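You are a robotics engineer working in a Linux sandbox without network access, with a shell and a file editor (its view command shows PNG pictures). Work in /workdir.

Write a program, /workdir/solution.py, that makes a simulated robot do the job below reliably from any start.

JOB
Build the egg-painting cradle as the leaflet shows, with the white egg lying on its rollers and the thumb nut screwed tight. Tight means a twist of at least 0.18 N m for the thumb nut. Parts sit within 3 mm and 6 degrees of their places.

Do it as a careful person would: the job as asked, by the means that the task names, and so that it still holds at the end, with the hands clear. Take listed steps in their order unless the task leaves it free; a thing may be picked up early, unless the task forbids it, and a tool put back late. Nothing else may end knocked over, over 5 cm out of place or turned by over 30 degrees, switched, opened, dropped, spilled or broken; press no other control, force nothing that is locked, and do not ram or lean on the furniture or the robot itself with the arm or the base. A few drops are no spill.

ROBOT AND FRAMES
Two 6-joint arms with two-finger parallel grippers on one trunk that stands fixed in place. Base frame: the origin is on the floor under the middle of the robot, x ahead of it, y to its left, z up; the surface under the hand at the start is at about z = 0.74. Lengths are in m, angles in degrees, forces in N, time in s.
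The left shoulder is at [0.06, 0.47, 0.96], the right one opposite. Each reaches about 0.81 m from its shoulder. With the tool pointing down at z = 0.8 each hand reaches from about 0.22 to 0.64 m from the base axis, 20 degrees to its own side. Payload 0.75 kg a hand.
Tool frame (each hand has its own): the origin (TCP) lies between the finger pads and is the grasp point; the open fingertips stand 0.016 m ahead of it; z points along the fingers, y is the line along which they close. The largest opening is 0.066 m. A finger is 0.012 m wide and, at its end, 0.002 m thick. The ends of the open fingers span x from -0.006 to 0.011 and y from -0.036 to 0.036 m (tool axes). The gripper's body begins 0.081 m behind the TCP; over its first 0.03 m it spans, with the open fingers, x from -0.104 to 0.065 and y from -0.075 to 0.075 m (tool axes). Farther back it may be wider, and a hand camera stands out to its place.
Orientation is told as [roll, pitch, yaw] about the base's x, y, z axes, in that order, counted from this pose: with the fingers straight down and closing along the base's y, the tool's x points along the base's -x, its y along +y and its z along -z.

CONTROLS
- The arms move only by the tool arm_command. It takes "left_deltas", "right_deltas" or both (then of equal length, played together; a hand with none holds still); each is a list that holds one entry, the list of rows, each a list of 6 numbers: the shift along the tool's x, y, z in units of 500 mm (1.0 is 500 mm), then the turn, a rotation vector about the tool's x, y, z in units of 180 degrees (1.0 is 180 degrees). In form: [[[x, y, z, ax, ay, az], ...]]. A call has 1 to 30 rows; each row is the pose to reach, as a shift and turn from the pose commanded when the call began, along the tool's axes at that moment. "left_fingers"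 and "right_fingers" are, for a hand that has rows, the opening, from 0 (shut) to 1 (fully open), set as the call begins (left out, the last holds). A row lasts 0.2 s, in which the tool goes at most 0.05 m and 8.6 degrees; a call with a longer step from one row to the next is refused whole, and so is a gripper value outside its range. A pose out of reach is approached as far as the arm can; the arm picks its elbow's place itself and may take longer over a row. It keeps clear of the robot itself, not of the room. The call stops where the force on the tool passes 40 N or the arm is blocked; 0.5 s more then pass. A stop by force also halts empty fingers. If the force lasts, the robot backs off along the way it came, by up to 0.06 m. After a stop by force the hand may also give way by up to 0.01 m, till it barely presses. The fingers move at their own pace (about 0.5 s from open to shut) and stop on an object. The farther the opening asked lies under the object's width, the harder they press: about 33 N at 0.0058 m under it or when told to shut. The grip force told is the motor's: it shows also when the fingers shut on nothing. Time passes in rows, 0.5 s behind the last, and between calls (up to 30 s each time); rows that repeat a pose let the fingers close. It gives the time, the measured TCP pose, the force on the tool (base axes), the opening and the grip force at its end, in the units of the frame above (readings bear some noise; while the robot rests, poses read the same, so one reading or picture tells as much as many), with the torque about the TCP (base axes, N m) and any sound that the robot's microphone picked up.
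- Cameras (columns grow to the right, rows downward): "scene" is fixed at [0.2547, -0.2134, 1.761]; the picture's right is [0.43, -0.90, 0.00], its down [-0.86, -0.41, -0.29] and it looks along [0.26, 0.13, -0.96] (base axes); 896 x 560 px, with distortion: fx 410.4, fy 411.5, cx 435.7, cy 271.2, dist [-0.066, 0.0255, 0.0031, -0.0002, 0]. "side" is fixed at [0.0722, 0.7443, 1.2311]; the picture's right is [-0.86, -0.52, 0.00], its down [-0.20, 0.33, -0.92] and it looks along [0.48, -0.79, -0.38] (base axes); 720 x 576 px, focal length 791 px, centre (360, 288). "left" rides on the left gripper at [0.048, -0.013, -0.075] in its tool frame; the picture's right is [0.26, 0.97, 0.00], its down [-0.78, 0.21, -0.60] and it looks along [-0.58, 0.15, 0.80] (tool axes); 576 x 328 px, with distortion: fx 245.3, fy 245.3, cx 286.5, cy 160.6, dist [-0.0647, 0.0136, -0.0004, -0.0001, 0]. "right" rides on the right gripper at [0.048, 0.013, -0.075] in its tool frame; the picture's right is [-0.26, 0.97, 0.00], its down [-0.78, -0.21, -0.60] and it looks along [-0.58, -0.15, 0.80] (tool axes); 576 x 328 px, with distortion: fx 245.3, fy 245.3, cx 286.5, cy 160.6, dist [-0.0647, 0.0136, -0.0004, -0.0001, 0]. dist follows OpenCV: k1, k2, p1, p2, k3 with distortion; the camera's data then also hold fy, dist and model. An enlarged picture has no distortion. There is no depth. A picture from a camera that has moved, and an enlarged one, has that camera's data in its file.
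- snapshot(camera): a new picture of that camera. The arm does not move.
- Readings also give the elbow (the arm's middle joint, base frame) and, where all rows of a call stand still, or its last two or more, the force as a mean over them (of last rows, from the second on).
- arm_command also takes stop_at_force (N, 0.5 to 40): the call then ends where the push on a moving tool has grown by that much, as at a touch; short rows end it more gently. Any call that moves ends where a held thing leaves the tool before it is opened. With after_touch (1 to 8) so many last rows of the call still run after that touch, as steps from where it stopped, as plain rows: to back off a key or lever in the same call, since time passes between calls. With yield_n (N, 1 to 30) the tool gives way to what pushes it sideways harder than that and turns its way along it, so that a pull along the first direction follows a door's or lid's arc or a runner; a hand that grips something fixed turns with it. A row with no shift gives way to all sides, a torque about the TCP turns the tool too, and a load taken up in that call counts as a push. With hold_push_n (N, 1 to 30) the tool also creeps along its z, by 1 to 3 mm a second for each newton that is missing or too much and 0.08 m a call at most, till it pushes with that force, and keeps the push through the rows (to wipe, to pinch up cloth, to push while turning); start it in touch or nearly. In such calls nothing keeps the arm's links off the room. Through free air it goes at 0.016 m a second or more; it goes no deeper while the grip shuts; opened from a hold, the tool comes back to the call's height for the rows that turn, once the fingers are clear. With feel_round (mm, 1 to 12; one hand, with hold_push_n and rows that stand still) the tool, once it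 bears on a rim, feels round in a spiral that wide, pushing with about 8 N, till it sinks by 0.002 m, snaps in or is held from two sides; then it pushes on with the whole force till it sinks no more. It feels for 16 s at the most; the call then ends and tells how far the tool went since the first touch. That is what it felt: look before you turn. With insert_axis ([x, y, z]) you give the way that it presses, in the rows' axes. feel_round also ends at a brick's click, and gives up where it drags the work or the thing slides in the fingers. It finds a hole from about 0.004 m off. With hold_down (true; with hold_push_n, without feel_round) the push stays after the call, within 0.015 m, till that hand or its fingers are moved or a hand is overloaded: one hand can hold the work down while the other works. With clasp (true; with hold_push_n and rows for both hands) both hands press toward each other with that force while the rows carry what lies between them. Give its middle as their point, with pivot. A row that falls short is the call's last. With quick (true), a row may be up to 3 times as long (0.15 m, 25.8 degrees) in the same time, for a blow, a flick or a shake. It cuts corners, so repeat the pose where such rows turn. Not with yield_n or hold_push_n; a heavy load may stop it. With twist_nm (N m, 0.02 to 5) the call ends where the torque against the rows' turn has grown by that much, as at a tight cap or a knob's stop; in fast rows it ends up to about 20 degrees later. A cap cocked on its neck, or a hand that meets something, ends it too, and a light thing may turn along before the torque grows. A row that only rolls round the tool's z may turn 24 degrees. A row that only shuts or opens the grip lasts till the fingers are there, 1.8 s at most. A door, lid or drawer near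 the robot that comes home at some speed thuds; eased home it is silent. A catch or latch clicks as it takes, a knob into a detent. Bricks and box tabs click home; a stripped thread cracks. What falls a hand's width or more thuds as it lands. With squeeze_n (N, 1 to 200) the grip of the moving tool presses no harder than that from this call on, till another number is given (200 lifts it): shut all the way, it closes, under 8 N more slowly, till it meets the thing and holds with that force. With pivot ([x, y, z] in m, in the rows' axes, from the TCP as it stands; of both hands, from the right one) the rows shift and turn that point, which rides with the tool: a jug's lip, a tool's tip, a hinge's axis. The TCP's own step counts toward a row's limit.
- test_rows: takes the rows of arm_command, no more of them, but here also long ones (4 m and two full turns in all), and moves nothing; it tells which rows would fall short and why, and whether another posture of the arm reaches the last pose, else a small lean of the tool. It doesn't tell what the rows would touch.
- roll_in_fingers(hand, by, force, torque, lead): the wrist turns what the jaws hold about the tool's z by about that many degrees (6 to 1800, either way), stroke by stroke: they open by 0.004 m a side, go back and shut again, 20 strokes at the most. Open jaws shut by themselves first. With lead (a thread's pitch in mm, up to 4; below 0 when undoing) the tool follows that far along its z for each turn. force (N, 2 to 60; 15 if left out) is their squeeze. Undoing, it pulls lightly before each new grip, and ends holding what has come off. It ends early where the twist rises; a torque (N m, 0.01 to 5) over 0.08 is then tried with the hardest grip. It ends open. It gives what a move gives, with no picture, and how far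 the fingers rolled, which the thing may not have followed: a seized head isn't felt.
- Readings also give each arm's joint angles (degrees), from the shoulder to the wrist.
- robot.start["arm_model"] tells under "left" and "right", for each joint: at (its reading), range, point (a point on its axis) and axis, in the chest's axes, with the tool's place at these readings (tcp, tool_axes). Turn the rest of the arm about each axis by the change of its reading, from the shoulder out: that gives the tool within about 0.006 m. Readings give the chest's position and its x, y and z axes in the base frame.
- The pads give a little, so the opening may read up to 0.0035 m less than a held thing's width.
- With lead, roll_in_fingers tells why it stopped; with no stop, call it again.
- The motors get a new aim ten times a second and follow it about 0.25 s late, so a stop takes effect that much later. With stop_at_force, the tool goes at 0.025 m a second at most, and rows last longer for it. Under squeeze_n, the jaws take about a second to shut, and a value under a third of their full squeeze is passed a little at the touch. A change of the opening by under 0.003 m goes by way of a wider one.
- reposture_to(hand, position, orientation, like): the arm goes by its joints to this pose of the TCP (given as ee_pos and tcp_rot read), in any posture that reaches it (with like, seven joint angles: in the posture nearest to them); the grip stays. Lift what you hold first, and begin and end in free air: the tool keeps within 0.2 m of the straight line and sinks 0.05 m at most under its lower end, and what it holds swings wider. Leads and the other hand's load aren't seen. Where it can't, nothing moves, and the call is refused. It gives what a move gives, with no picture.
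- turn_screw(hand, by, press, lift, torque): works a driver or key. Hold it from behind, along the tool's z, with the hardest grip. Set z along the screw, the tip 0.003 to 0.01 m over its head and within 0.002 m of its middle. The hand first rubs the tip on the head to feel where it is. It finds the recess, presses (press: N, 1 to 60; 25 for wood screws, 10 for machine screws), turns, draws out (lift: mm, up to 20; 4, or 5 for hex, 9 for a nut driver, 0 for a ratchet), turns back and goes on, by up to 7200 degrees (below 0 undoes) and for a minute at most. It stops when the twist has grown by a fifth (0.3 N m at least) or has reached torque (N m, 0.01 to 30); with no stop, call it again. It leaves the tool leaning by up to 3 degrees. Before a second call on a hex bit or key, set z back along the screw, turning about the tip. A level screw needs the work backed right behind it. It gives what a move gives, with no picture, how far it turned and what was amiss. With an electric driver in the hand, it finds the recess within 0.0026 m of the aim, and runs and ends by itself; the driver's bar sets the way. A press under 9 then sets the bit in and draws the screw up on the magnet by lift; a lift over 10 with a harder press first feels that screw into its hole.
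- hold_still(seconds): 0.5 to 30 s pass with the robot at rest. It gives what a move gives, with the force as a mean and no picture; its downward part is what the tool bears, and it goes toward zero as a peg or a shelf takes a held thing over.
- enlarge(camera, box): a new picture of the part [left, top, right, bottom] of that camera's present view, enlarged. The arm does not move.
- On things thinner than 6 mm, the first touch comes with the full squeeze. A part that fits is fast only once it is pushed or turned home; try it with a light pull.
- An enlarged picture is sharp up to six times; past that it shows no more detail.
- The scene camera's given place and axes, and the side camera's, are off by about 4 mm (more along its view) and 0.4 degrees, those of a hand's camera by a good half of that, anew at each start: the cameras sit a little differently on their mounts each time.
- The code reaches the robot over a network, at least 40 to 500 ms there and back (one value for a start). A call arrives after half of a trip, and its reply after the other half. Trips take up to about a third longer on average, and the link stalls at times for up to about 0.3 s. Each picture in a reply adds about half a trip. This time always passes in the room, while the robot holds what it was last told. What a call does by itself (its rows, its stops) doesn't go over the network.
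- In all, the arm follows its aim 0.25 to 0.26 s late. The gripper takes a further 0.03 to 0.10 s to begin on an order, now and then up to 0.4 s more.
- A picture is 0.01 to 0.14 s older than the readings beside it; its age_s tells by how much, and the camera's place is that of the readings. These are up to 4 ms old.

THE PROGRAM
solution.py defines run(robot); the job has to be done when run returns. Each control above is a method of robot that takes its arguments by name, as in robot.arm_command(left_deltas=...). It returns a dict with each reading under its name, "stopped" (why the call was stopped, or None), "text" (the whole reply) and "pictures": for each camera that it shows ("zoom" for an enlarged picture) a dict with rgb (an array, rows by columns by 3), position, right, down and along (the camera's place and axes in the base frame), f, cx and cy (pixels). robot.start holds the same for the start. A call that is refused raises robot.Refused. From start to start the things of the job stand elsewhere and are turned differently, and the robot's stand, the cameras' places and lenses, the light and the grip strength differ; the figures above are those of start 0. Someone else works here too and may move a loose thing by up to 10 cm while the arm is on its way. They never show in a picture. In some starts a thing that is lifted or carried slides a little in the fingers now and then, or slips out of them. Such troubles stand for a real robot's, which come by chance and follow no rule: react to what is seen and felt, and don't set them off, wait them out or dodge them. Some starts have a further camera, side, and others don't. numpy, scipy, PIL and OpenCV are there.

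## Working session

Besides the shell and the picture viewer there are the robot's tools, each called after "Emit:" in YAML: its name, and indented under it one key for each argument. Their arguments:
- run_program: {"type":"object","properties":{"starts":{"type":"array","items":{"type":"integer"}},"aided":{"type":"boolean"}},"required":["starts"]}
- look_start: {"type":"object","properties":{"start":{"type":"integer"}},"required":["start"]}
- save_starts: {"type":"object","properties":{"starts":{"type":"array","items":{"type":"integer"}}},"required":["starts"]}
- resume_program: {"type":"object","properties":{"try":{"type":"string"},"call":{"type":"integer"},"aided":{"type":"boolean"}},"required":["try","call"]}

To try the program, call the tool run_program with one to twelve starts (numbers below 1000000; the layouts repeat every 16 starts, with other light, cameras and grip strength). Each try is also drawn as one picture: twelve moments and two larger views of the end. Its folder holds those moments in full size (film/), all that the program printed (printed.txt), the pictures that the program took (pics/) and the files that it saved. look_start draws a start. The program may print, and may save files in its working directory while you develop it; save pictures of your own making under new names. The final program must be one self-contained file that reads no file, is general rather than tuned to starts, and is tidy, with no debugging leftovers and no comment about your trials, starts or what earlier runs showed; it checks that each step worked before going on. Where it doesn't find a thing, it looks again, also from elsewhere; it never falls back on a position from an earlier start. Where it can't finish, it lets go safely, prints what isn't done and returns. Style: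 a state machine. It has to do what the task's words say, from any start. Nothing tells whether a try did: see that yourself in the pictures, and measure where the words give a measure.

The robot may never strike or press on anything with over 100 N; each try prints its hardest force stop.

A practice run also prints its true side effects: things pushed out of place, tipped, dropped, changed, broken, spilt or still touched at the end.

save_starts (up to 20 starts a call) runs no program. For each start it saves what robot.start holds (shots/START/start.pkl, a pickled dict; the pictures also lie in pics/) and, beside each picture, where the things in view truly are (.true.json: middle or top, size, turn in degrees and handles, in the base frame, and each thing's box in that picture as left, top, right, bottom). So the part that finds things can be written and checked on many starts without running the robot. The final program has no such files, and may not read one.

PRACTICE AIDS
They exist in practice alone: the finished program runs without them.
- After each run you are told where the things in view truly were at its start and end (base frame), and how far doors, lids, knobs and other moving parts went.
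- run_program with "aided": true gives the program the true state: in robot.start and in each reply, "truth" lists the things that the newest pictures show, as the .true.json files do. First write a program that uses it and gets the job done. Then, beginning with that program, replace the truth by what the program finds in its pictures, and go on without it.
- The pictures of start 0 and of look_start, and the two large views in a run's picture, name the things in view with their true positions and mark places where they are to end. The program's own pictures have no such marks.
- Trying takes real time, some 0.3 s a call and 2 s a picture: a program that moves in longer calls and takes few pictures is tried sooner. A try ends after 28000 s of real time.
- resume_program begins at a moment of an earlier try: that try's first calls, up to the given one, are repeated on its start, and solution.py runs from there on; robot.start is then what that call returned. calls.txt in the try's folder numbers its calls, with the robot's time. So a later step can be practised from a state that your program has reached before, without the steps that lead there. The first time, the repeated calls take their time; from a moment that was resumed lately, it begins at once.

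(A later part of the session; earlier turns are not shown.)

Emit:
run_program:
  starts: [132,135,137,141,143,147,150,152]
  aided: true

```text
start 132: the program ran to its end; ended at 1979 s after 997 calls; force stops 0; side effects: none; picture: runs/032_start132/film.png
truly, at the start (base frame, m): bearing plate middle [0.59, 0.245, 0.777], turned -90.0 degrees; bearing plate middle [0.59, 0.185, 0.777], turned -90.0 degrees; plain roller middle [0.625, -0.16, 0.763], turned -90.0 degrees; drive roller middle [0.527, -0.244, 0.757], turned 98.0 degrees; wooden egg middle [0.42, 0.337, 0.762], turned -44.0 degrees; pen guide middle [0.485, -0.13, 0.751], turned -90.0 degrees; thumb nut middle [0.425, -0.294, 0.747], turned 1.0 degrees; cradle base middle [0.532, 0.03, 0.815], turned -90.0 degrees; project board middle [0.54, 0.03, 0.754], turned -90.0 degrees
truly, at the end (base frame, m): bearing plate middle [0.525, 0.081, 0.784], turned -90.0 degrees; bearing plate middle [0.525, -0.019, 0.784], turned -90.0 degrees; plain roller middle [0.541, 0.03, 0.804], turned -90.0 degrees; drive roller middle [0.507, 0.025, 0.804], turned -90.0 degrees; wooden egg middle [0.524, 0.032, 0.83], turned -88.0 degrees; pen guide middle [0.331, 0.01, 0.752], turned 93.0 degrees; thumb nut middle [0.425, -0.294, 0.747], turned 1.0 degrees; egg-shaped soap middle [0.47, 0.69, 0.749], turned -170.0 degrees
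right plate: DROP
right plate: the board and the base aren't clearly seen
right plate: the board and the base aren't clearly seen
right plate: it isn't where it was
right plate: the board and the base aren't clearly seen
right plate: the board and the base aren't clearly seen
right plate: the board and the base aren't clearly seen
right plate: the board and the base aren't clearly seen
left plate: DROP
plain roller: DROP
drive roller: DROP
egg: DROP
egg: DROP
pen guide: DROP
pen guide: DROP
Not done: the pen guide isn't in its place; the thumb nut isn't in its place; the thumb nut isn't tight

start 135: the program ran to its end; ended at 1233 s after 608 calls; force stops 0; side effects: none; picture: runs/032_start135/film.png
truly, at the start (base frame, m): bearing plate middle [0.59, 0.245, 0.777], turned -90.0 degrees; bearing plate middle [0.59, 0.185, 0.777], turned -90.0 degrees; plain roller middle [0.679, -0.118, 0.751], turned 93.0 degrees; drive roller middle [0.379, -0.021, 0.753], turned -7.0 degrees; wooden egg middle [0.492, 0.27, 0.768], turned 82.0 degrees; pen guide middle [0.485, -0.13, 0.751], turned -90.0 degrees; thumb nut middle [0.424, -0.256, 0.75], turned -14.0 degrees; cradle base middle [0.532, 0.03, 0.815], turned -90.0 degrees; project board middle [0.54, 0.03, 0.754], turned -90.0 degrees
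truly, at the end (base frame, m): bearing plate middle [0.525, 0.08, 0.784], turned -90.0 degrees; bearing plate middle [0.525, -0.02, 0.784], turned -90.0 degrees; plain roller middle [0.542, 0.03, 0.804], turned -90.0 degrees; drive roller middle [0.508, 0.022, 0.804], turned -90.0 degrees; wooden egg middle [0.525, 0.029, 0.83], turned -90.0 degrees; pen guide middle [0.513, -0.076, 0.751], turned -91.0 degrees; thumb nut middle [0.424, -0.256, 0.75], turned -14.0 degrees; egg-shaped soap middle [0.47, 0.69, 0.749], turned -170.0 degrees
right plate: DROP
left plate: DROP
plain roller: DROP
drive roller: DROP
egg: DROP
pen guide: DROP
pen guide: no hand can get at it
pen guide: no hand can get at it
pen guide: no hand can get at it
pen guide: no hand can get at it
pen guide: no hand can get at it
Not done: the pen guide isn't in its place; the thumb nut isn't in its place; the thumb nut isn't tight

start 137: the program ran to its end; ended at 1719 s after 761 calls; force stops 0; side effects: none; picture: runs/032_start137/film.png
truly, at the start (base frame, m): bearing plate middle [0.54, 0.245, 0.777], turned -90.0 degrees; bearing plate middle [0.54, 0.185, 0.777], turned -90.0 degrees; plain roller middle [0.575, -0.16, 0.763], turned -90.0 degrees; drive roller middle [0.506, -0.292, 0.753], turned 76.0 degrees; wooden egg middle [0.34, 0.003, 0.762], turned -96.0 degrees; pen guide middle [0.435, -0.13, 0.751], turned -90.0 degrees; thumb nut middle [0.373, 0.077, 0.753], turned 19.0 degrees; cradle base middle [0.482, 0.03, 0.815], turned -90.0 degrees; project board middle [0.49, 0.03, 0.754], turned -90.0 degrees
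truly, at the end (base frame, m): bearing plate middle [0.475, 0.079, 0.784], turned -90.0 degrees; bearing plate middle [0.476, -0.021, 0.784], turned 90.0 degrees; plain roller middle [0.493, 0.029, 0.804], turned -90.0 degrees; drive roller middle [0.458, 0.021, 0.804], turned -90.0 degrees; wooden egg middle [0.194, 0.044, 0.762], turned -105.0 degrees; pen guide middle [0.435, -0.13, 0.751], turned -90.0 degrees; thumb nut middle [0.372, 0.078, 0.753], turned 19.0 degrees; egg-shaped soap middle [0.42, 0.69, 0.749], turned -170.0 degrees
right plate: DROP
left plate: DROP
plain roller: DROP
drive roller: DROP
egg: it isn't to be found
egg: it isn't to be found
egg: it isn't to be found
egg: it isn't to be found
egg: it isn't to be found
egg: it isn't to be found
egg: it isn't to be found
egg: it isn't to be found
egg: it isn't to be found
egg: it isn't to be found
Not done: the egg isn't in its place; the pen guide isn't in its place; the thumb nut isn't in its place; the thumb nut isn't tight

start 141: the program ran to its end; ended at 1874 s after 950 calls; force stops 0; side effects: none; picture: runs/032_start141/film.png
truly, at the start (base frame, m): bearing plate middle [0.59, 0.245, 0.777], turned -90.0 degrees; bearing plate middle [0.59, 0.185, 0.777], turned -90.0 degrees; plain roller middle [0.564, -0.278, 0.751], turned 99.0 degrees; drive roller middle [0.377, -0.036, 0.753], turned 4.0 degrees; wooden egg middle [0.67, 0.365, 0.762], turned -65.0 degrees; pen guide middle [0.485, -0.13, 0.751], turned -90.0 degrees; thumb nut middle [0.311, -0.093, 0.747], turned -55.0 degrees; cradle base middle [0.533, 0.03, 0.815], turned -90.0 degrees; project board middle [0.54, 0.03, 0.754], turned -90.0 degrees
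truly, at the end (base frame, m): bearing plate middle [0.533, 0.083, 0.784], turned 87.0 degrees; bearing plate middle [0.527, -0.017, 0.784], turned 87.0 degrees; plain roller middle [0.548, 0.031, 0.804], turned -93.0 degrees; drive roller middle [0.513, 0.026, 0.804], turned -93.0 degrees; wooden egg middle [0.53, 0.033, 0.83], turned -91.0 degrees; pen guide middle [0.567, 0.031, 0.871], turned 87.0 degrees; thumb nut middle [0.577, 0.03, 0.889], turned 88.0 degrees; egg-shaped soap middle [0.47, 0.69, 0.749], turned -170.0 degrees
right plate: DROP
left plate: DROP
plain roller: DROP
drive roller: DROP
egg: DROP
pen guide: DROP
pen guide: it isn't where it was
pen guide: DROP
thumb nut: DROP
thumb nut: DROP
Not done: the thumb nut isn't tight

start 143: the program ran to its end; ended at 1300 s after 628 calls; force stops 0; side effects: none; picture: runs/032_start143/film.png
truly, at the start (base frame, m): bearing plate middle [0.59, 0.195, 0.777], turned -90.0 degrees; bearing plate middle [0.59, 0.135, 0.777], turned -90.0 degrees; plain roller middle [0.525, -0.301, 0.755], turned -57.0 degrees; drive roller middle [0.398, -0.151, 0.751], turned 89.0 degrees; wooden egg middle [0.363, 0.007, 0.762], turned 165.0 degrees; pen guide middle [0.485, -0.18, 0.751], turned -90.0 degrees; thumb nut middle [0.406, -0.289, 0.747], turned 97.0 degrees; egg-shaped soap middle [0.47, 0.64, 0.749], turned -170.0 degrees; cradle base middle [0.533, -0.02, 0.815], turned -90.0 degrees; project board middle [0.54, -0.02, 0.754], turned -90.0 degrees
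truly, at the end (base frame, m): bearing plate middle [0.523, 0.031, 0.784], turned -90.0 degrees; bearing plate middle [0.523, -0.069, 0.784], turned -90.0 degrees; plain roller middle [0.54, -0.019, 0.804], turned -90.0 degrees; drive roller middle [0.506, -0.027, 0.804], turned -90.0 degrees; wooden egg middle [0.523, -0.019, 0.83], turned -94.0 degrees; pen guide middle [0.511, -0.128, 0.751], turned -90.0 degrees; thumb nut middle [0.406, -0.289, 0.747], turned 97.0 degrees; egg-shaped soap middle [0.47, 0.64, 0.749], turned -170.0 degrees
right plate: DROP
left plate: DROP
plain roller: DROP
drive roller: DROP
egg: DROP
egg: DROP
pen guide: DROP
pen guide: no hand can get at it
pen guide: no hand can get at it
pen guide: no hand can get at it
pen guide: no hand can get at it
pen guide: no hand can get at it
Not done: the pen guide isn't in its place; the thumb nut isn't in its place; the thumb nut isn't tight

start 147: the program ran to its end; ended at 1323 s after 612 calls; force stops 0; side effects: none; picture: runs/032_start147/film.png
truly, at the start (base frame, m): bearing plate middle [0.54, 0.245, 0.777], turned -90.0 degrees; bearing plate middle [0.54, 0.185, 0.777], turned -90.0 degrees; plain roller middle [0.575, -0.16, 0.763], turned -90.0 degrees; drive roller middle [0.467, -0.233, 0.757], turned 145.0 degrees; wooden egg middle [0.454, 0.27, 0.768], turned 32.0 degrees; pen guide middle [0.435, -0.13, 0.751], turned -90.0 degrees; thumb nut middle [0.266, -0.232, 0.747], turned 168.0 degrees; cradle base middle [0.482, 0.03, 0.815], turned -90.0 degrees; project board middle [0.49, 0.03, 0.754], turned -90.0 degrees
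truly, at the end (base frame, m): bearing plate middle [0.475, 0.08, 0.784], turned -90.0 degrees; bearing plate middle [0.475, -0.02, 0.784], turned -90.0 degrees; plain roller middle [0.491, 0.029, 0.804], turned 90.0 degrees; drive roller middle [0.458, 0.023, 0.804], turned -90.0 degrees; wooden egg middle [0.475, 0.029, 0.83], turned -91.0 degrees; pen guide middle [0.469, -0.087, 0.751], turned 91.0 degrees; thumb nut middle [0.266, -0.232, 0.747], turned 168.0 degrees; egg-shaped soap middle [0.42, 0.69, 0.749], turned -170.0 degrees
left plate: DROP
plain roller: DROP
drive roller: DROP
egg: DROP
pen guide: DROP
pen guide: DROP
pen guide: no hand can get at it
pen guide: no hand can get at it
pen guide: no hand can get at it
pen guide: no hand can get at it
pen guide: no hand can get at it
Not done: the pen guide isn't in its place; the thumb nut isn't in its place; the thumb nut isn't tight

start 150: the program ran to its end; ended at 1493 s after 706 calls; force stops 0; side effects: none; picture: runs/032_start150/film.png
truly, at the start (base frame, m): bearing plate middle [0.54, 0.145, 0.777], turned -90.0 degrees; bearing plate middle [0.54, 0.085, 0.777], turned -90.0 degrees; plain roller middle [0.575, -0.26, 0.763], turned -90.0 degrees; drive roller middle [0.523, -0.268, 0.763], turned -90.0 degrees; wooden egg middle [0.373, 0.042, 0.768], turned 85.0 degrees; pen guide middle [0.435, -0.23, 0.751], turned -90.0 degrees; thumb nut middle [0.402, -0.364, 0.747], turned 32.0 degrees; cradle base middle [0.482, -0.07, 0.815], turned -90.0 degrees; project board middle [0.49, -0.07, 0.754], turned -90.0 degrees; egg cradle leaflet middle [0.752, -0.029, 0.873], turned -87.0 degrees
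truly, at the end (base frame, m): bearing plate middle [0.473, -0.021, 0.784], turned 91.0 degrees; bearing plate middle [0.474, -0.121, 0.784], turned -89.0 degrees; plain roller middle [0.491, -0.071, 0.804], turned 91.0 degrees; drive roller middle [0.456, -0.079, 0.804], turned -89.0 degrees; wooden egg middle [0.474, -0.071, 0.83], turned -91.0 degrees; pen guide middle [0.487, -0.19, 0.751], turned -91.0 degrees; thumb nut middle [0.402, -0.364, 0.747], turned 32.0 degrees; egg-shaped soap middle [0.42, 0.59, 0.749], turned -170.0 degrees
right plate: DROP
left plate: DROP
plain roller: DROP
drive roller: DROP
egg: DROP
egg: it doesn't sit right
egg: DROP
pen guide: DROP
pen guide: no hand can get at it
pen guide: no hand can get at it
pen guide: no hand can get at it
pen guide: no hand can get at it
pen guide: no hand can get at it
Not done: the pen guide isn't in its place; the thumb nut isn't in its place; the thumb nut isn't tight

start 152: the program ran to its end; ended at 1780 s after 874 calls; force stops 0; side effects: ec egg on the floor; picture: runs/032_start152/film.png
truly, at the start (base frame, m): bearing plate middle [0.54, 0.195, 0.777], turned -90.0 degrees; bearing plate middle [0.54, 0.135, 0.777], turned -90.0 degrees; plain roller middle [0.575, -0.21, 0.763], turned -90.0 degrees; drive roller middle [0.523, -0.217, 0.763], turned -90.0 degrees; wooden egg middle [0.605, 0.252, 0.768], turned 163.0 degrees; pen guide middle [0.435, -0.18, 0.751], turned -90.0 degrees; thumb nut middle [0.625, -0.344, 0.747], turned -176.0 degrees; egg-shaped soap middle [0.42, 0.64, 0.749], turned -170.0 degrees; cradle base middle [0.483, -0.02, 0.815], turned -90.0 degrees; project board middle [0.49, -0.02, 0.754], turned -90.0 degrees
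truly, at the end (base frame, m): bearing plate middle [0.473, 0.026, 0.784], turned -89.0 degrees; bearing plate middle [0.474, -0.074, 0.784], turned -89.0 degrees; plain roller middle [0.491, -0.024, 0.804], turned -89.0 degrees; drive roller middle [0.456, -0.031, 0.804], turned -89.0 degrees; wooden egg middle [-0.205, 2.503, 0.022], turned 121.0 degrees; pen guide middle [0.434, -0.18, 0.751], turned -90.0 degrees; thumb nut middle [0.625, -0.344, 0.747], turned -176.0 degrees; egg-shaped soap middle [0.42, 0.64, 0.749], turned -170.0 degrees
right plate: DROP
left plate: DROP
plain roller: DROP
drive roller: DROP
egg: DROP
egg: it isn't to be found
egg: it isn't to be found
egg: it isn't to be found
egg: it isn't to be found
egg: it isn't to be found
egg: it isn't to be found
egg: it isn't to be found
egg: it isn't to be found
egg: it isn't to be found
Not done: the egg isn't in its place; the pen guide isn't in its place; the thumb nut isn't in its place; the thumb nut isn't tight
```

```bash
cd /workdir && ls && wc -l src/* && ls runs 2>/dev/null | tail -20
```

```text
dev
pics
runs
shots
solution.py
src
start0
   19 src/00_head.py
  198 src/10_geometry.py
   97 src/20_shapes.py
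  210 src/30_vision.py
  108 src/40_kinematics.py
  135 src/50_arm.py
   94 src/55_parts.py
   79 src/58_search.py
  175 src/60_bench.py
  203 src/70_planning.py
  463 src/80_builder.py
 1781 total
029_start114
029_start117
029_start120
029_start123
029_start124
030_start117
031_start129
031_start131
031_start134
031_start139
031_start140
031_start142
032_start132
032_start135
032_start137
032_start141
032_start143
032_start147
032_start150
032_start152
```

```bash
cd /workdir && cat src/55_parts* src/70_planning*
```

```text
# ---------------------------------------------------------------- the parts, and how they can be gripped

Grip = collections.namedtuple("Grip", "T width opening parting cost")
ALIKE_STEP = 10

# Ways into a place: the part's lean, and the track of its foot (mm along, across and above the rim).
# A leaning plate leads with one corner, which catches first at the slot's side and then at its end.
Entry = collections.namedtuple("Entry", "lean track")
CORNER_FIRST = Entry(4.5, ((-2.3, -1.9, 3.5), (-2.3, -1.9, -1), (-2.3, 2.5, -2), (-2.3, 0.5, -3), (3.2, 0, -4), (0, 0, -6)))
CROSSWISE = Entry(0, ((0, 0, 2.5), (0, 0, -1.5), (0, 1.3, -2), (0, -1.3, -3), (1.3, 0, -3.5), (-1.3, 0, -4), (0, 0, -5)))


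def grips(point, width, depth, tilts, yaw=0, cost=0.0, spare=14):
    """Tool poses in a part's axes: leaning by each tilt, with the fingertips depth mm beyond the point."""
    above = shift(*np.multiply(point, MM)) @ turn(Z, yaw)
    back = shift(-2.5 * MM, 0, (depth - FINGERTIP) * MM)
    widths = np.array([width, width + spare, width + min(spare, 8.5)]) * MM
    return [Grip(above @ turn(Y, -tilt) @ DOWN @ turn(Z, flip) @ back, *widths, cost) for tilt in tilts for flip in (0, 180)]


class Part(Body):
    """A loose part.

    seat: its pose on the base; depth, entry: how far and how it goes in; alike, axis: the turns that leave it the same;
    mark: the solid whose colour gives it away; rests: the other ways in which it can lie; sweep: the turn that it gets at its seat;
    double: the pose, in its own axes, that is most easily mistaken for the true one; variants: all that the pictures allow.
    """

    def __init__(self, name, solids, colour, seat, depth, grips_, alike=turn(Z, [0]), axis=None, rests=(), sweep=0,
                 double=turn(Z, 180), entry=CROSSWISE):
        super().__init__(name, solids)
        self.seat, self.depth, self.entry, self.grips, self.axis = seat, depth * MM, entry, grips_, axis
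        self.alike = alike if axis is None else (alike[:, None] @ turn(axis, np.arange(0, 360, ALIKE_STEP))).reshape(-1, 4, 4)
        self.mark = next(solid for solid in solids if MATERIALS[solid.material] == colour)
        self.rests = [turn(X, roll) @ turn(Y, pitch) for roll, pitch in ((0, 0), *rests)]
        self.sweep, self.double, self.variants = sweep, double, shift([0])

    def telling(self, doubt):
        if self.axis is None:
            return doubt
        spin = np.r_[0, 0, 0, self.T[:3, :3] @ self.axis]
        return doubt - np.outer(spin, spin @ doubt)

    def leaning(self, poses):
        """Each of the poses tipped to six sides about the mark, as when it lies partly on another thing."""
        tips = np.pad(circle(0.55, sides=6), ((0, 0), (3, 1)))
        return np.concatenate([nudged(T @ pose(self.mark.centre), tips) for T in poses]) @ pose(-self.mark.centre)

    def off(self, T):
        """How far it is from the pose T: the shift, and the least angle to any pose alike."""
        axis = self.axis
        if axis is None:
            return self.position - T[:3, 3], np.degrees(np.linalg.norm(difference(self.T, T @ self.alike)[:, 3:], axis=1).min())
        return self.position - T[:3, 3], min(angle_between(self.T[:3, :3] @ axis, A[:3, :3] @ axis) for A in T @ self.alike)

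    def is_at(self, T, mm, degrees):
        away, angle = self.off(T)
        return np.linalg.norm(away) < mm * MM and angle < degrees


def kit():
    """The parts in the leaflet's order."""
    tilts, either_way = range(-75, 76, 5), turn(Z, [0, 180])

    def seat(x, y, z, yaw=0):
        return shift(x * MM, y * MM, z * MM) @ turn(Z, yaw)

    def plate(name, y):
        holds = (grips((0, 0, 6), 8, 12, tilts) + grips((0, 0, 0), 8, 6, range(90, 271, 15), cost=1)
                 + grips((9.15, 0, 24), 45.7, 0, range(-130, 131, 5), yaw=90, cost=3, spare=4.6)
                 + grips((0, 0, -24), 40, 1, range(50, 151, 10), yaw=90, cost=1.5, spare=10))
        return Part(name, plate_shape(), "blue", seat(SLOT_X, y, BASE_TOP - PLATE_SHOULDER), 12, holds, either_way,
                    rests=((90, 0), (0, 45), (0, 90), (180, 0)), double=shift(z=12 * MM) @ turn(X, 180), entry=CORNER_FIRST)

    def roller(name, x, colour, **options):
        shaft, *wheels = roller_shape(colour == "red")
        finger, rims = Body("finger", finger_shape()), Body("wheels", wheels)
        holds = [grip for along in (-47, -37, -31, 0, 31, 37, 47) for depth, spare, cost in ((7, 14, 0), (4, 9, 1.5))
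                 for grip in grips((along, 0, 0), 6, depth, range(-50, 51, 10), cost=cost + abs(along) / 100, spare=spare)
                 if gap([finger.at(grip.T @ shift(y=3 * MM))], [rims]) > -1.2 * MM]
        holds += grips((0, 0, 4.5), 34, 0, [0], yaw=90, cost=1.5)
        return Part(name, [shaft] + wheels, colour, seat(x, 0, 63, -90), 12, holds, axis=X, **options)

    return [plate("right plate", -SLOT_Y), plate("left plate", SLOT_Y),
            roller("plain roller", SLOT_X + NOTCH_X, "black", alike=either_way), roller("drive roller", SLOT_X - NOTCH_X, "red"),
            Part("egg", egg_shape(), "white", seat(SLOT_X, 0, 89.3, -90), 0,
                 grips((0, 0, 0), 44, 8, tilts[1::2]) + grips((0, 0, 0), 58, 8, [0], yaw=90, cost=3, spare=8), axis=X),
            Part("pen guide", guide_shape(), "orange", seat(POST_X - GUIDE_HOLE_X, 0, POST_TOP + 5), 9.5,
                 [g for x in (40, 10, -5, -20, -38) for g in grips((x, 0, 2), 24, 3, tilts, cost=abs(10 - x) / 30)]
                 + [g._replace(T=turn(X, 90) @ g.T) for g in grips((-10, 0, 6), 10, 2, tilts[::3], cost=2)],
                 turn(X, [0, 180]), rests=((45, 0), (90, 0))),
            Part("thumb nut", nut_shape(), "brass", seat(POST_X, 0, NUT_HOME + THREAD), 2.2,
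                 grips((0, 0, 2), 28, 5, range(0, 76, 5)) + grips((0, 0, 1), 28, 1, range(80, 181, 10), cost=1),
                 axis=Z, rests=((34, 0), (90, 0), (180, 0)), sweep=60, double=shift(z=4 * MM) @ turn(X, 180))]
# ---------------------------------------------------------------- choosing grips and paths

Plan = collections.namedtuple("Plan", "cost arm grip pick place")
HOVER, LEEWAY, NUT_OPENING = 30 * MM, 20 * MM, 42 * MM


class Place(collections.namedtuple("Place", "T depth sweep", defaults=(0.0, 0))):
    def moved(self, T):
        return self._replace(T=T @ self.T)


def strain(q):
    """The cost of a posture: it grows near a stretched elbow, a straight wrist and the joints' ends."""
    _, shoulder, elbow, forearm, pitch, roll = np.moveaxis(q, -1, 0)
    room = np.stack([(elbow - 25) / 55, (150 - elbow) / 20, (68 - shoulder) / 6, (pitch - 14) / 20, (120 - pitch) / 15,
                     (150 - np.abs(forearm)) / 40, (168 - np.abs(roll)) / 20])
    return np.where(room.min(0) > 0, 3 * (np.clip(1 - room, 0, 1) ** 2).sum(0), np.inf)


def drawn_back(T, distance):
    """The tool's pose moved as steeply upward as it can go without a finger nearing what lies between them."""
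    way = unit(Z - T[2, 1] * T[:3, 1] - 0.3 * T[:3, 2])
    return shift(*(distance * way)) @ T


class Planner:
    def __init__(self, bench):
        self.bench, self.fences = bench, [Body("fence", [solid]) for solid in fence_shape()]

    def obstacles(self, *but):
        return self.bench.obstacles(*but) + self.fences

    def make_room(self, part):
        """Moves a fence out as far as a part has rolled, since there can be no wall before that."""
        for fence, side in zip(self.fences, (-1, 1)):
            beyond = (side * apply(part.T, part.cloud)[:, 1]).max() - FENCE * MM
            fence.T = shift(y=side * max(beyond, side * fence.position[1]))

    def tightness(self, arm, T, opening, obstacles):
        """The cost of the open hand's nearness to things at T and on the way to it."""
        hands = [b for d in (0, 12 * MM, HOVER) for b in arm.bodies(drawn_back(T, d), opening)]
        tips = gap(hands[1:3], obstacles, 3 * MM)
        rest = gap(hands[:1] + hands[3:], obstacles, 10 * MM) if tips > 0.7 * MM else 0
        return (1 - tips / (3 * MM)) ** 2 + 3 * (1 - rest / (10 * MM)) ** 2 if rest > 2 * MM else np.inf

    def best_pose(self, arm, poses, costs, opening, obstacles, bound):
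        best = bound, None
        for k in np.argsort(costs):
            if costs[k] >= best[0]:
                break
            cost = costs[k] + self.tightness(arm, poses[k], opening, obstacles)
            if cost < best[0]:
                best = cost, poses[k]
        return best

    def hand_poses(self, arm, part, place, holds):
        """For each hold and each alike turn of the part at its place: the tool's pose and its cost before obstacles."""
        poses = place.T @ part.alike @ np.array(holds)[:, None]
        costs = np.full(poses.shape[:2], np.inf)
        corners = np.vstack([solid.corners for solid in arm.palm.solids])
        clear = (poses[..., 2, 2] < -0.15) & ((poses[..., 2, :3] @ corners.T).min(-1) + poses[..., 2, 3] > TABLE + 2 * MM)
        if clear.any():
            costs[clear] = strain(arm.model.joints(poses[clear]))
        costs = np.max([np.roll(costs, k, 1) for k in range(1 + place.sweep // ALIKE_STEP)], axis=0)
        return poses, costs + (1 + poses[..., 2, 2]) + 1.5 * poses[..., 2, 1] ** 2

    def placing(self, arm, part, place, holds, opening, bound=10.0):
        """The cost and the tool's pose for the best of these holds on the part at its place; the pose may be None."""
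        poses, costs = self.hand_poses(arm, part, place, holds)
        return self.best_pose(arm, poses.reshape(-1, 4, 4), costs.ravel(), opening, self.obstacles(part), bound)

    def transfer(self, part, start, place, bound=12.0):
        """The cheapest way to take the part from the pose start to a place in one grip, or None."""
        obstacles, holds, best = self.obstacles(part), [grip.T for grip in part.grips], None
        for arm in self.bench.arms:
            (picks, pick_costs), (ends, end_costs) = (self.hand_poses(arm, part, at, holds) for at in (Place(start), place))
            least = pick_costs.min(1) + end_costs.min(1) + [grip.cost for grip in part.grips]
            for k in np.argsort(least):
                if least[k] >= bound - 0.1:
                    break
                grip = part.grips[k]
                second, end = self.best_pose(arm, ends[k], end_costs[k], grip.parting, obstacles,
                                             bound - grip.cost - pick_costs[k].min())
                if end is not None:
                    first, pick = self.best_pose(arm, picks[k], pick_costs[k], grip.opening, obstacles, bound - grip.cost - second)
                    if pick is not None:
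                        bound = first + second + grip.cost
                        best = Plan(bound, arm, grip, pick, place)
        return best

    def resting_places(self, part):
        """Where the part can be set down for a while: in a free slot, or on a clear patch of the table."""
        bench = self.bench
        if part.name.endswith("plate"):
            slot = bench.base.T @ shift(y=-2 * part.seat[1, 3]) @ part.seat
            if gap([part.at(slot)], [other for other in bench.known if other is not part]) > 0:
                yield Place(slot, part.depth)
        for x, y in itertools.product((0.32, 0.4), (0, 0.15, -0.15, 0.38, -0.4)):
            for rest in part.rests:
                poses = shift(x, y, TABLE - apply(rest, part.cloud)[:, 2].min()) @ turn(Z, np.arange(0, 360, 45)) @ rest
                if gap([part.at(T) for T in poses], bench.obstacles(bench.table, part), 8 * MM) >= 8 * MM:
                    yield from map(Place, poses)

    def relay(self, part, seat):
        """A first move for a part that no single grip takes to its seat: to where a second one can, or else may."""
        bound, best = 30.0, None
        for place in itertools.islice(self.resting_places(part), 50):
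            first = None if part.is_at(place.T, 30, 30) else self.transfer(part, part.T, place, min(bound, 12.0))
            if first:
                second = self.transfer(part, place.T, seat, min(bound - first.cost, 12.0))
                cost = first.cost + (second.cost if second else 15)
                if cost < bound:
                    bound, best = cost, first
            if bound < 3:
                break
        return best

    def screwing(self, nut):
        """The arm that is to turn the nut, its hold at the start of a stroke, and the stroke's angle."""
        holds, bound, best = [grip.T for grip in grips((0, 0, 3), 28, 5, range(0, 58, 3))], 10.0, None
        for arm, (stroke, cost) in itertools.product(self.bench.arms, ((90, 0), (70, 0.35), (50, 0.65), (40, 0.95))):
            more, T = self.placing(arm, nut, Place(nut.T, 0, stroke), holds, NUT_OPENING, bound - cost)
            if T is not None:
                bound, best = cost + more, (arm, inverse(nut.T) @ T, stroke)
        if not best:
            raise Trouble("no hand can turn it")
        return best

    def pressing(self, arm, others):
        """A pose in which the shut fingertips rest on the base, clear of the other bodies, or None."""
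        poses = self.bench.base.T @ np.array([grip.T for x in (-55, -15, 35) for yaw in range(0, 360, 20)
                                              for grip in grips((x, -74 * arm.sign, BASE_TOP), 0, 0, range(0, 51, 10), yaw)])
        costs = strain(arm.model.joints(poses)) + 3 * (1 + poses[:, 2, 2])
        T = self.best_pose(arm, shift(z=8 * MM) @ poses, costs, 4 * MM, self.obstacles() + others, 10.0)[1]
        return None if T is None else shift(z=-8 * MM + 5.5 * MM * abs(T[2, 0])) @ T

    def room(self, arm, q):
        """How near the hand and what it holds would come to other things, if nearer than they should on their way."""
        T, held = arm.model.tool(q), arm.held
        load = [held.at(T @ inverse(arm.T) @ held.T)] if held else []
        return gap(arm.bodies(T, max(arm.opening, arm.width)) + load, self.obstacles(held) + self.bench.hands(arm), LEEWAY)

    def path(self, arm, goal):
        """Joint angles that lead to the goal: low with a load if that can be, else in an arch that clears everything."""
        count = 3 + int(np.abs((goal - arm.q) / [2, 2, 3, 7, 7, 12]).max())
        direct, best = np.linspace(arm.q, goal, count), (-np.inf, None)
        if arm.held:
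            cost, path = min((self.low_path(arm, direct, bulge) for bulge in (0, 0.06, 0.12)), key=lambda option: option[0])
            if cost < np.inf:
                return [*path, goal]
        for rise in (0, 3, 6, 10, 15, 22):
            path = direct - rise * np.eye(6)[1]
            least = min(self.room(arm, q) for q in path[1:-1])
            best = max(best, (least, [path[0], path[-1], goal] if rise else [goal]), key=lambda option: option[0])
            if least >= LEEWAY:
                break
        return best[1]

    def low_path(self, arm, direct, bulge):
        """A cost and a path that bends toward the robot and keeps the held part so low that it can't fall far."""
        hold, ends = apply(inverse(arm.T), arm.held.position), direct[[0, -1]]
        start, end = (apply(T, hold) for T in arm.model.tool(ends))
        way = np.linspace(0, 1, max(len(direct), 3 + int((np.linalg.norm(end - start) + 2 * bulge) / LEEWAY)))[:, None]
        postures, track = ends[0] + way * (ends[1] - ends[0]), start + way * (end - start) - bulge * np.sin(np.pi * way) * X
        needs = np.min([np.minimum(self.room(arm, q) - MM + 0.2 * np.linalg.norm(track - point, axis=1), LEEWAY)
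                        for q, point in zip(ends, (start, end))], axis=0)
        for q, point, need in list(zip(postures, track, needs))[1:-1]:
            point[2] = TABLE + 25 * MM
            while point[2] < TABLE + 0.25 and self.room(arm, arm.model.reaching(q, hold, point)) < need:
                point[2] += 10 * MM
        track[:, 2] = (track[:, 2] - 25 * MM * np.maximum(np.abs(way - way.T) * (len(way) - 1) - 1, 0)).max(1)
        path = np.array([arm.model.reaching(q, hold, point) for q, point in zip(postures, track)])
        if strain(path).max() == np.inf or any(self.room(arm, q) < 0.7 * need for q, need in zip(path, needs)):
            return np.inf, None
        return np.linalg.norm(np.diff(track, axis=0), axis=1) @ (track[1:, 2] - TABLE) ** 2, path

    def outlooks(self, arm, point, tilts):
        """Postures from which the hand's camera sees the point, with the hand well clear of everything."""
        bearing, tilt, roll = np.array(list(itertools.product(range(-105, 106, 15), tilts, range(0, 360, 45)))).T
        cameras = pose(point) @ turn(Z, bearing) @ turn(Y, 180 - tilt) @ turn(Z, roll) @ shift(z=-0.3) @ turn(X, -12)
        poses = cameras @ inverse(arm.model.camera)
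        joints = arm.model.joints(poses)
        easy = (strain(joints) < 0.3) & (np.abs(joints[:, 3]) < 75) & (poses[:, 2, 2] < -0.5)
        air = self.obstacles() + self.bench.hands(arm) + [self.bench.table.at(shift(z=TABLE + 0.06))]
        return np.array([q for q, T in zip(joints[easy], poses[easy])
                         if gap(arm.bodies(T, FULL_OPENING) + [arm.forearm_at(q)], air, 45 * MM) >= 45 * MM])

    def varied_outlooks(self, arm, point, count):
        joints = self.outlooks(arm, point, (15, 45))
        chosen = sorted(joints, key=lambda q: np.abs(q[3:] - [0, 70, 0]).sum())[:1]
        while 0 < len(chosen) < count:
            apart = np.linalg.norm((joints - np.array(chosen)[:, None]) * [2, 2, 2, 1.5, 2, 1], axis=2).min(0)
            chosen.append(joints[apart.argmax()])
        return chosen[:1] + sorted(chosen[1:], key=lambda q: q[5])

    def watching_posture(self, arm, part, other_eye):
        """Where the hand sees most of the part, and across the other eye's line of sight."""
        def merit(q):
            eye = (arm.model.tool(q) @ arm.model.camera)[:3, 3]
            across = np.linalg.norm(np.cross(unit(eye - part.position), unit(other_eye - part.position)))
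            return self.bench.exposure(part, eye, arm) + across - np.abs(q - arm.q).sum() / 1500

        return max(self.outlooks(arm, part.position, (55, 70)), key=merit, default=None)
```

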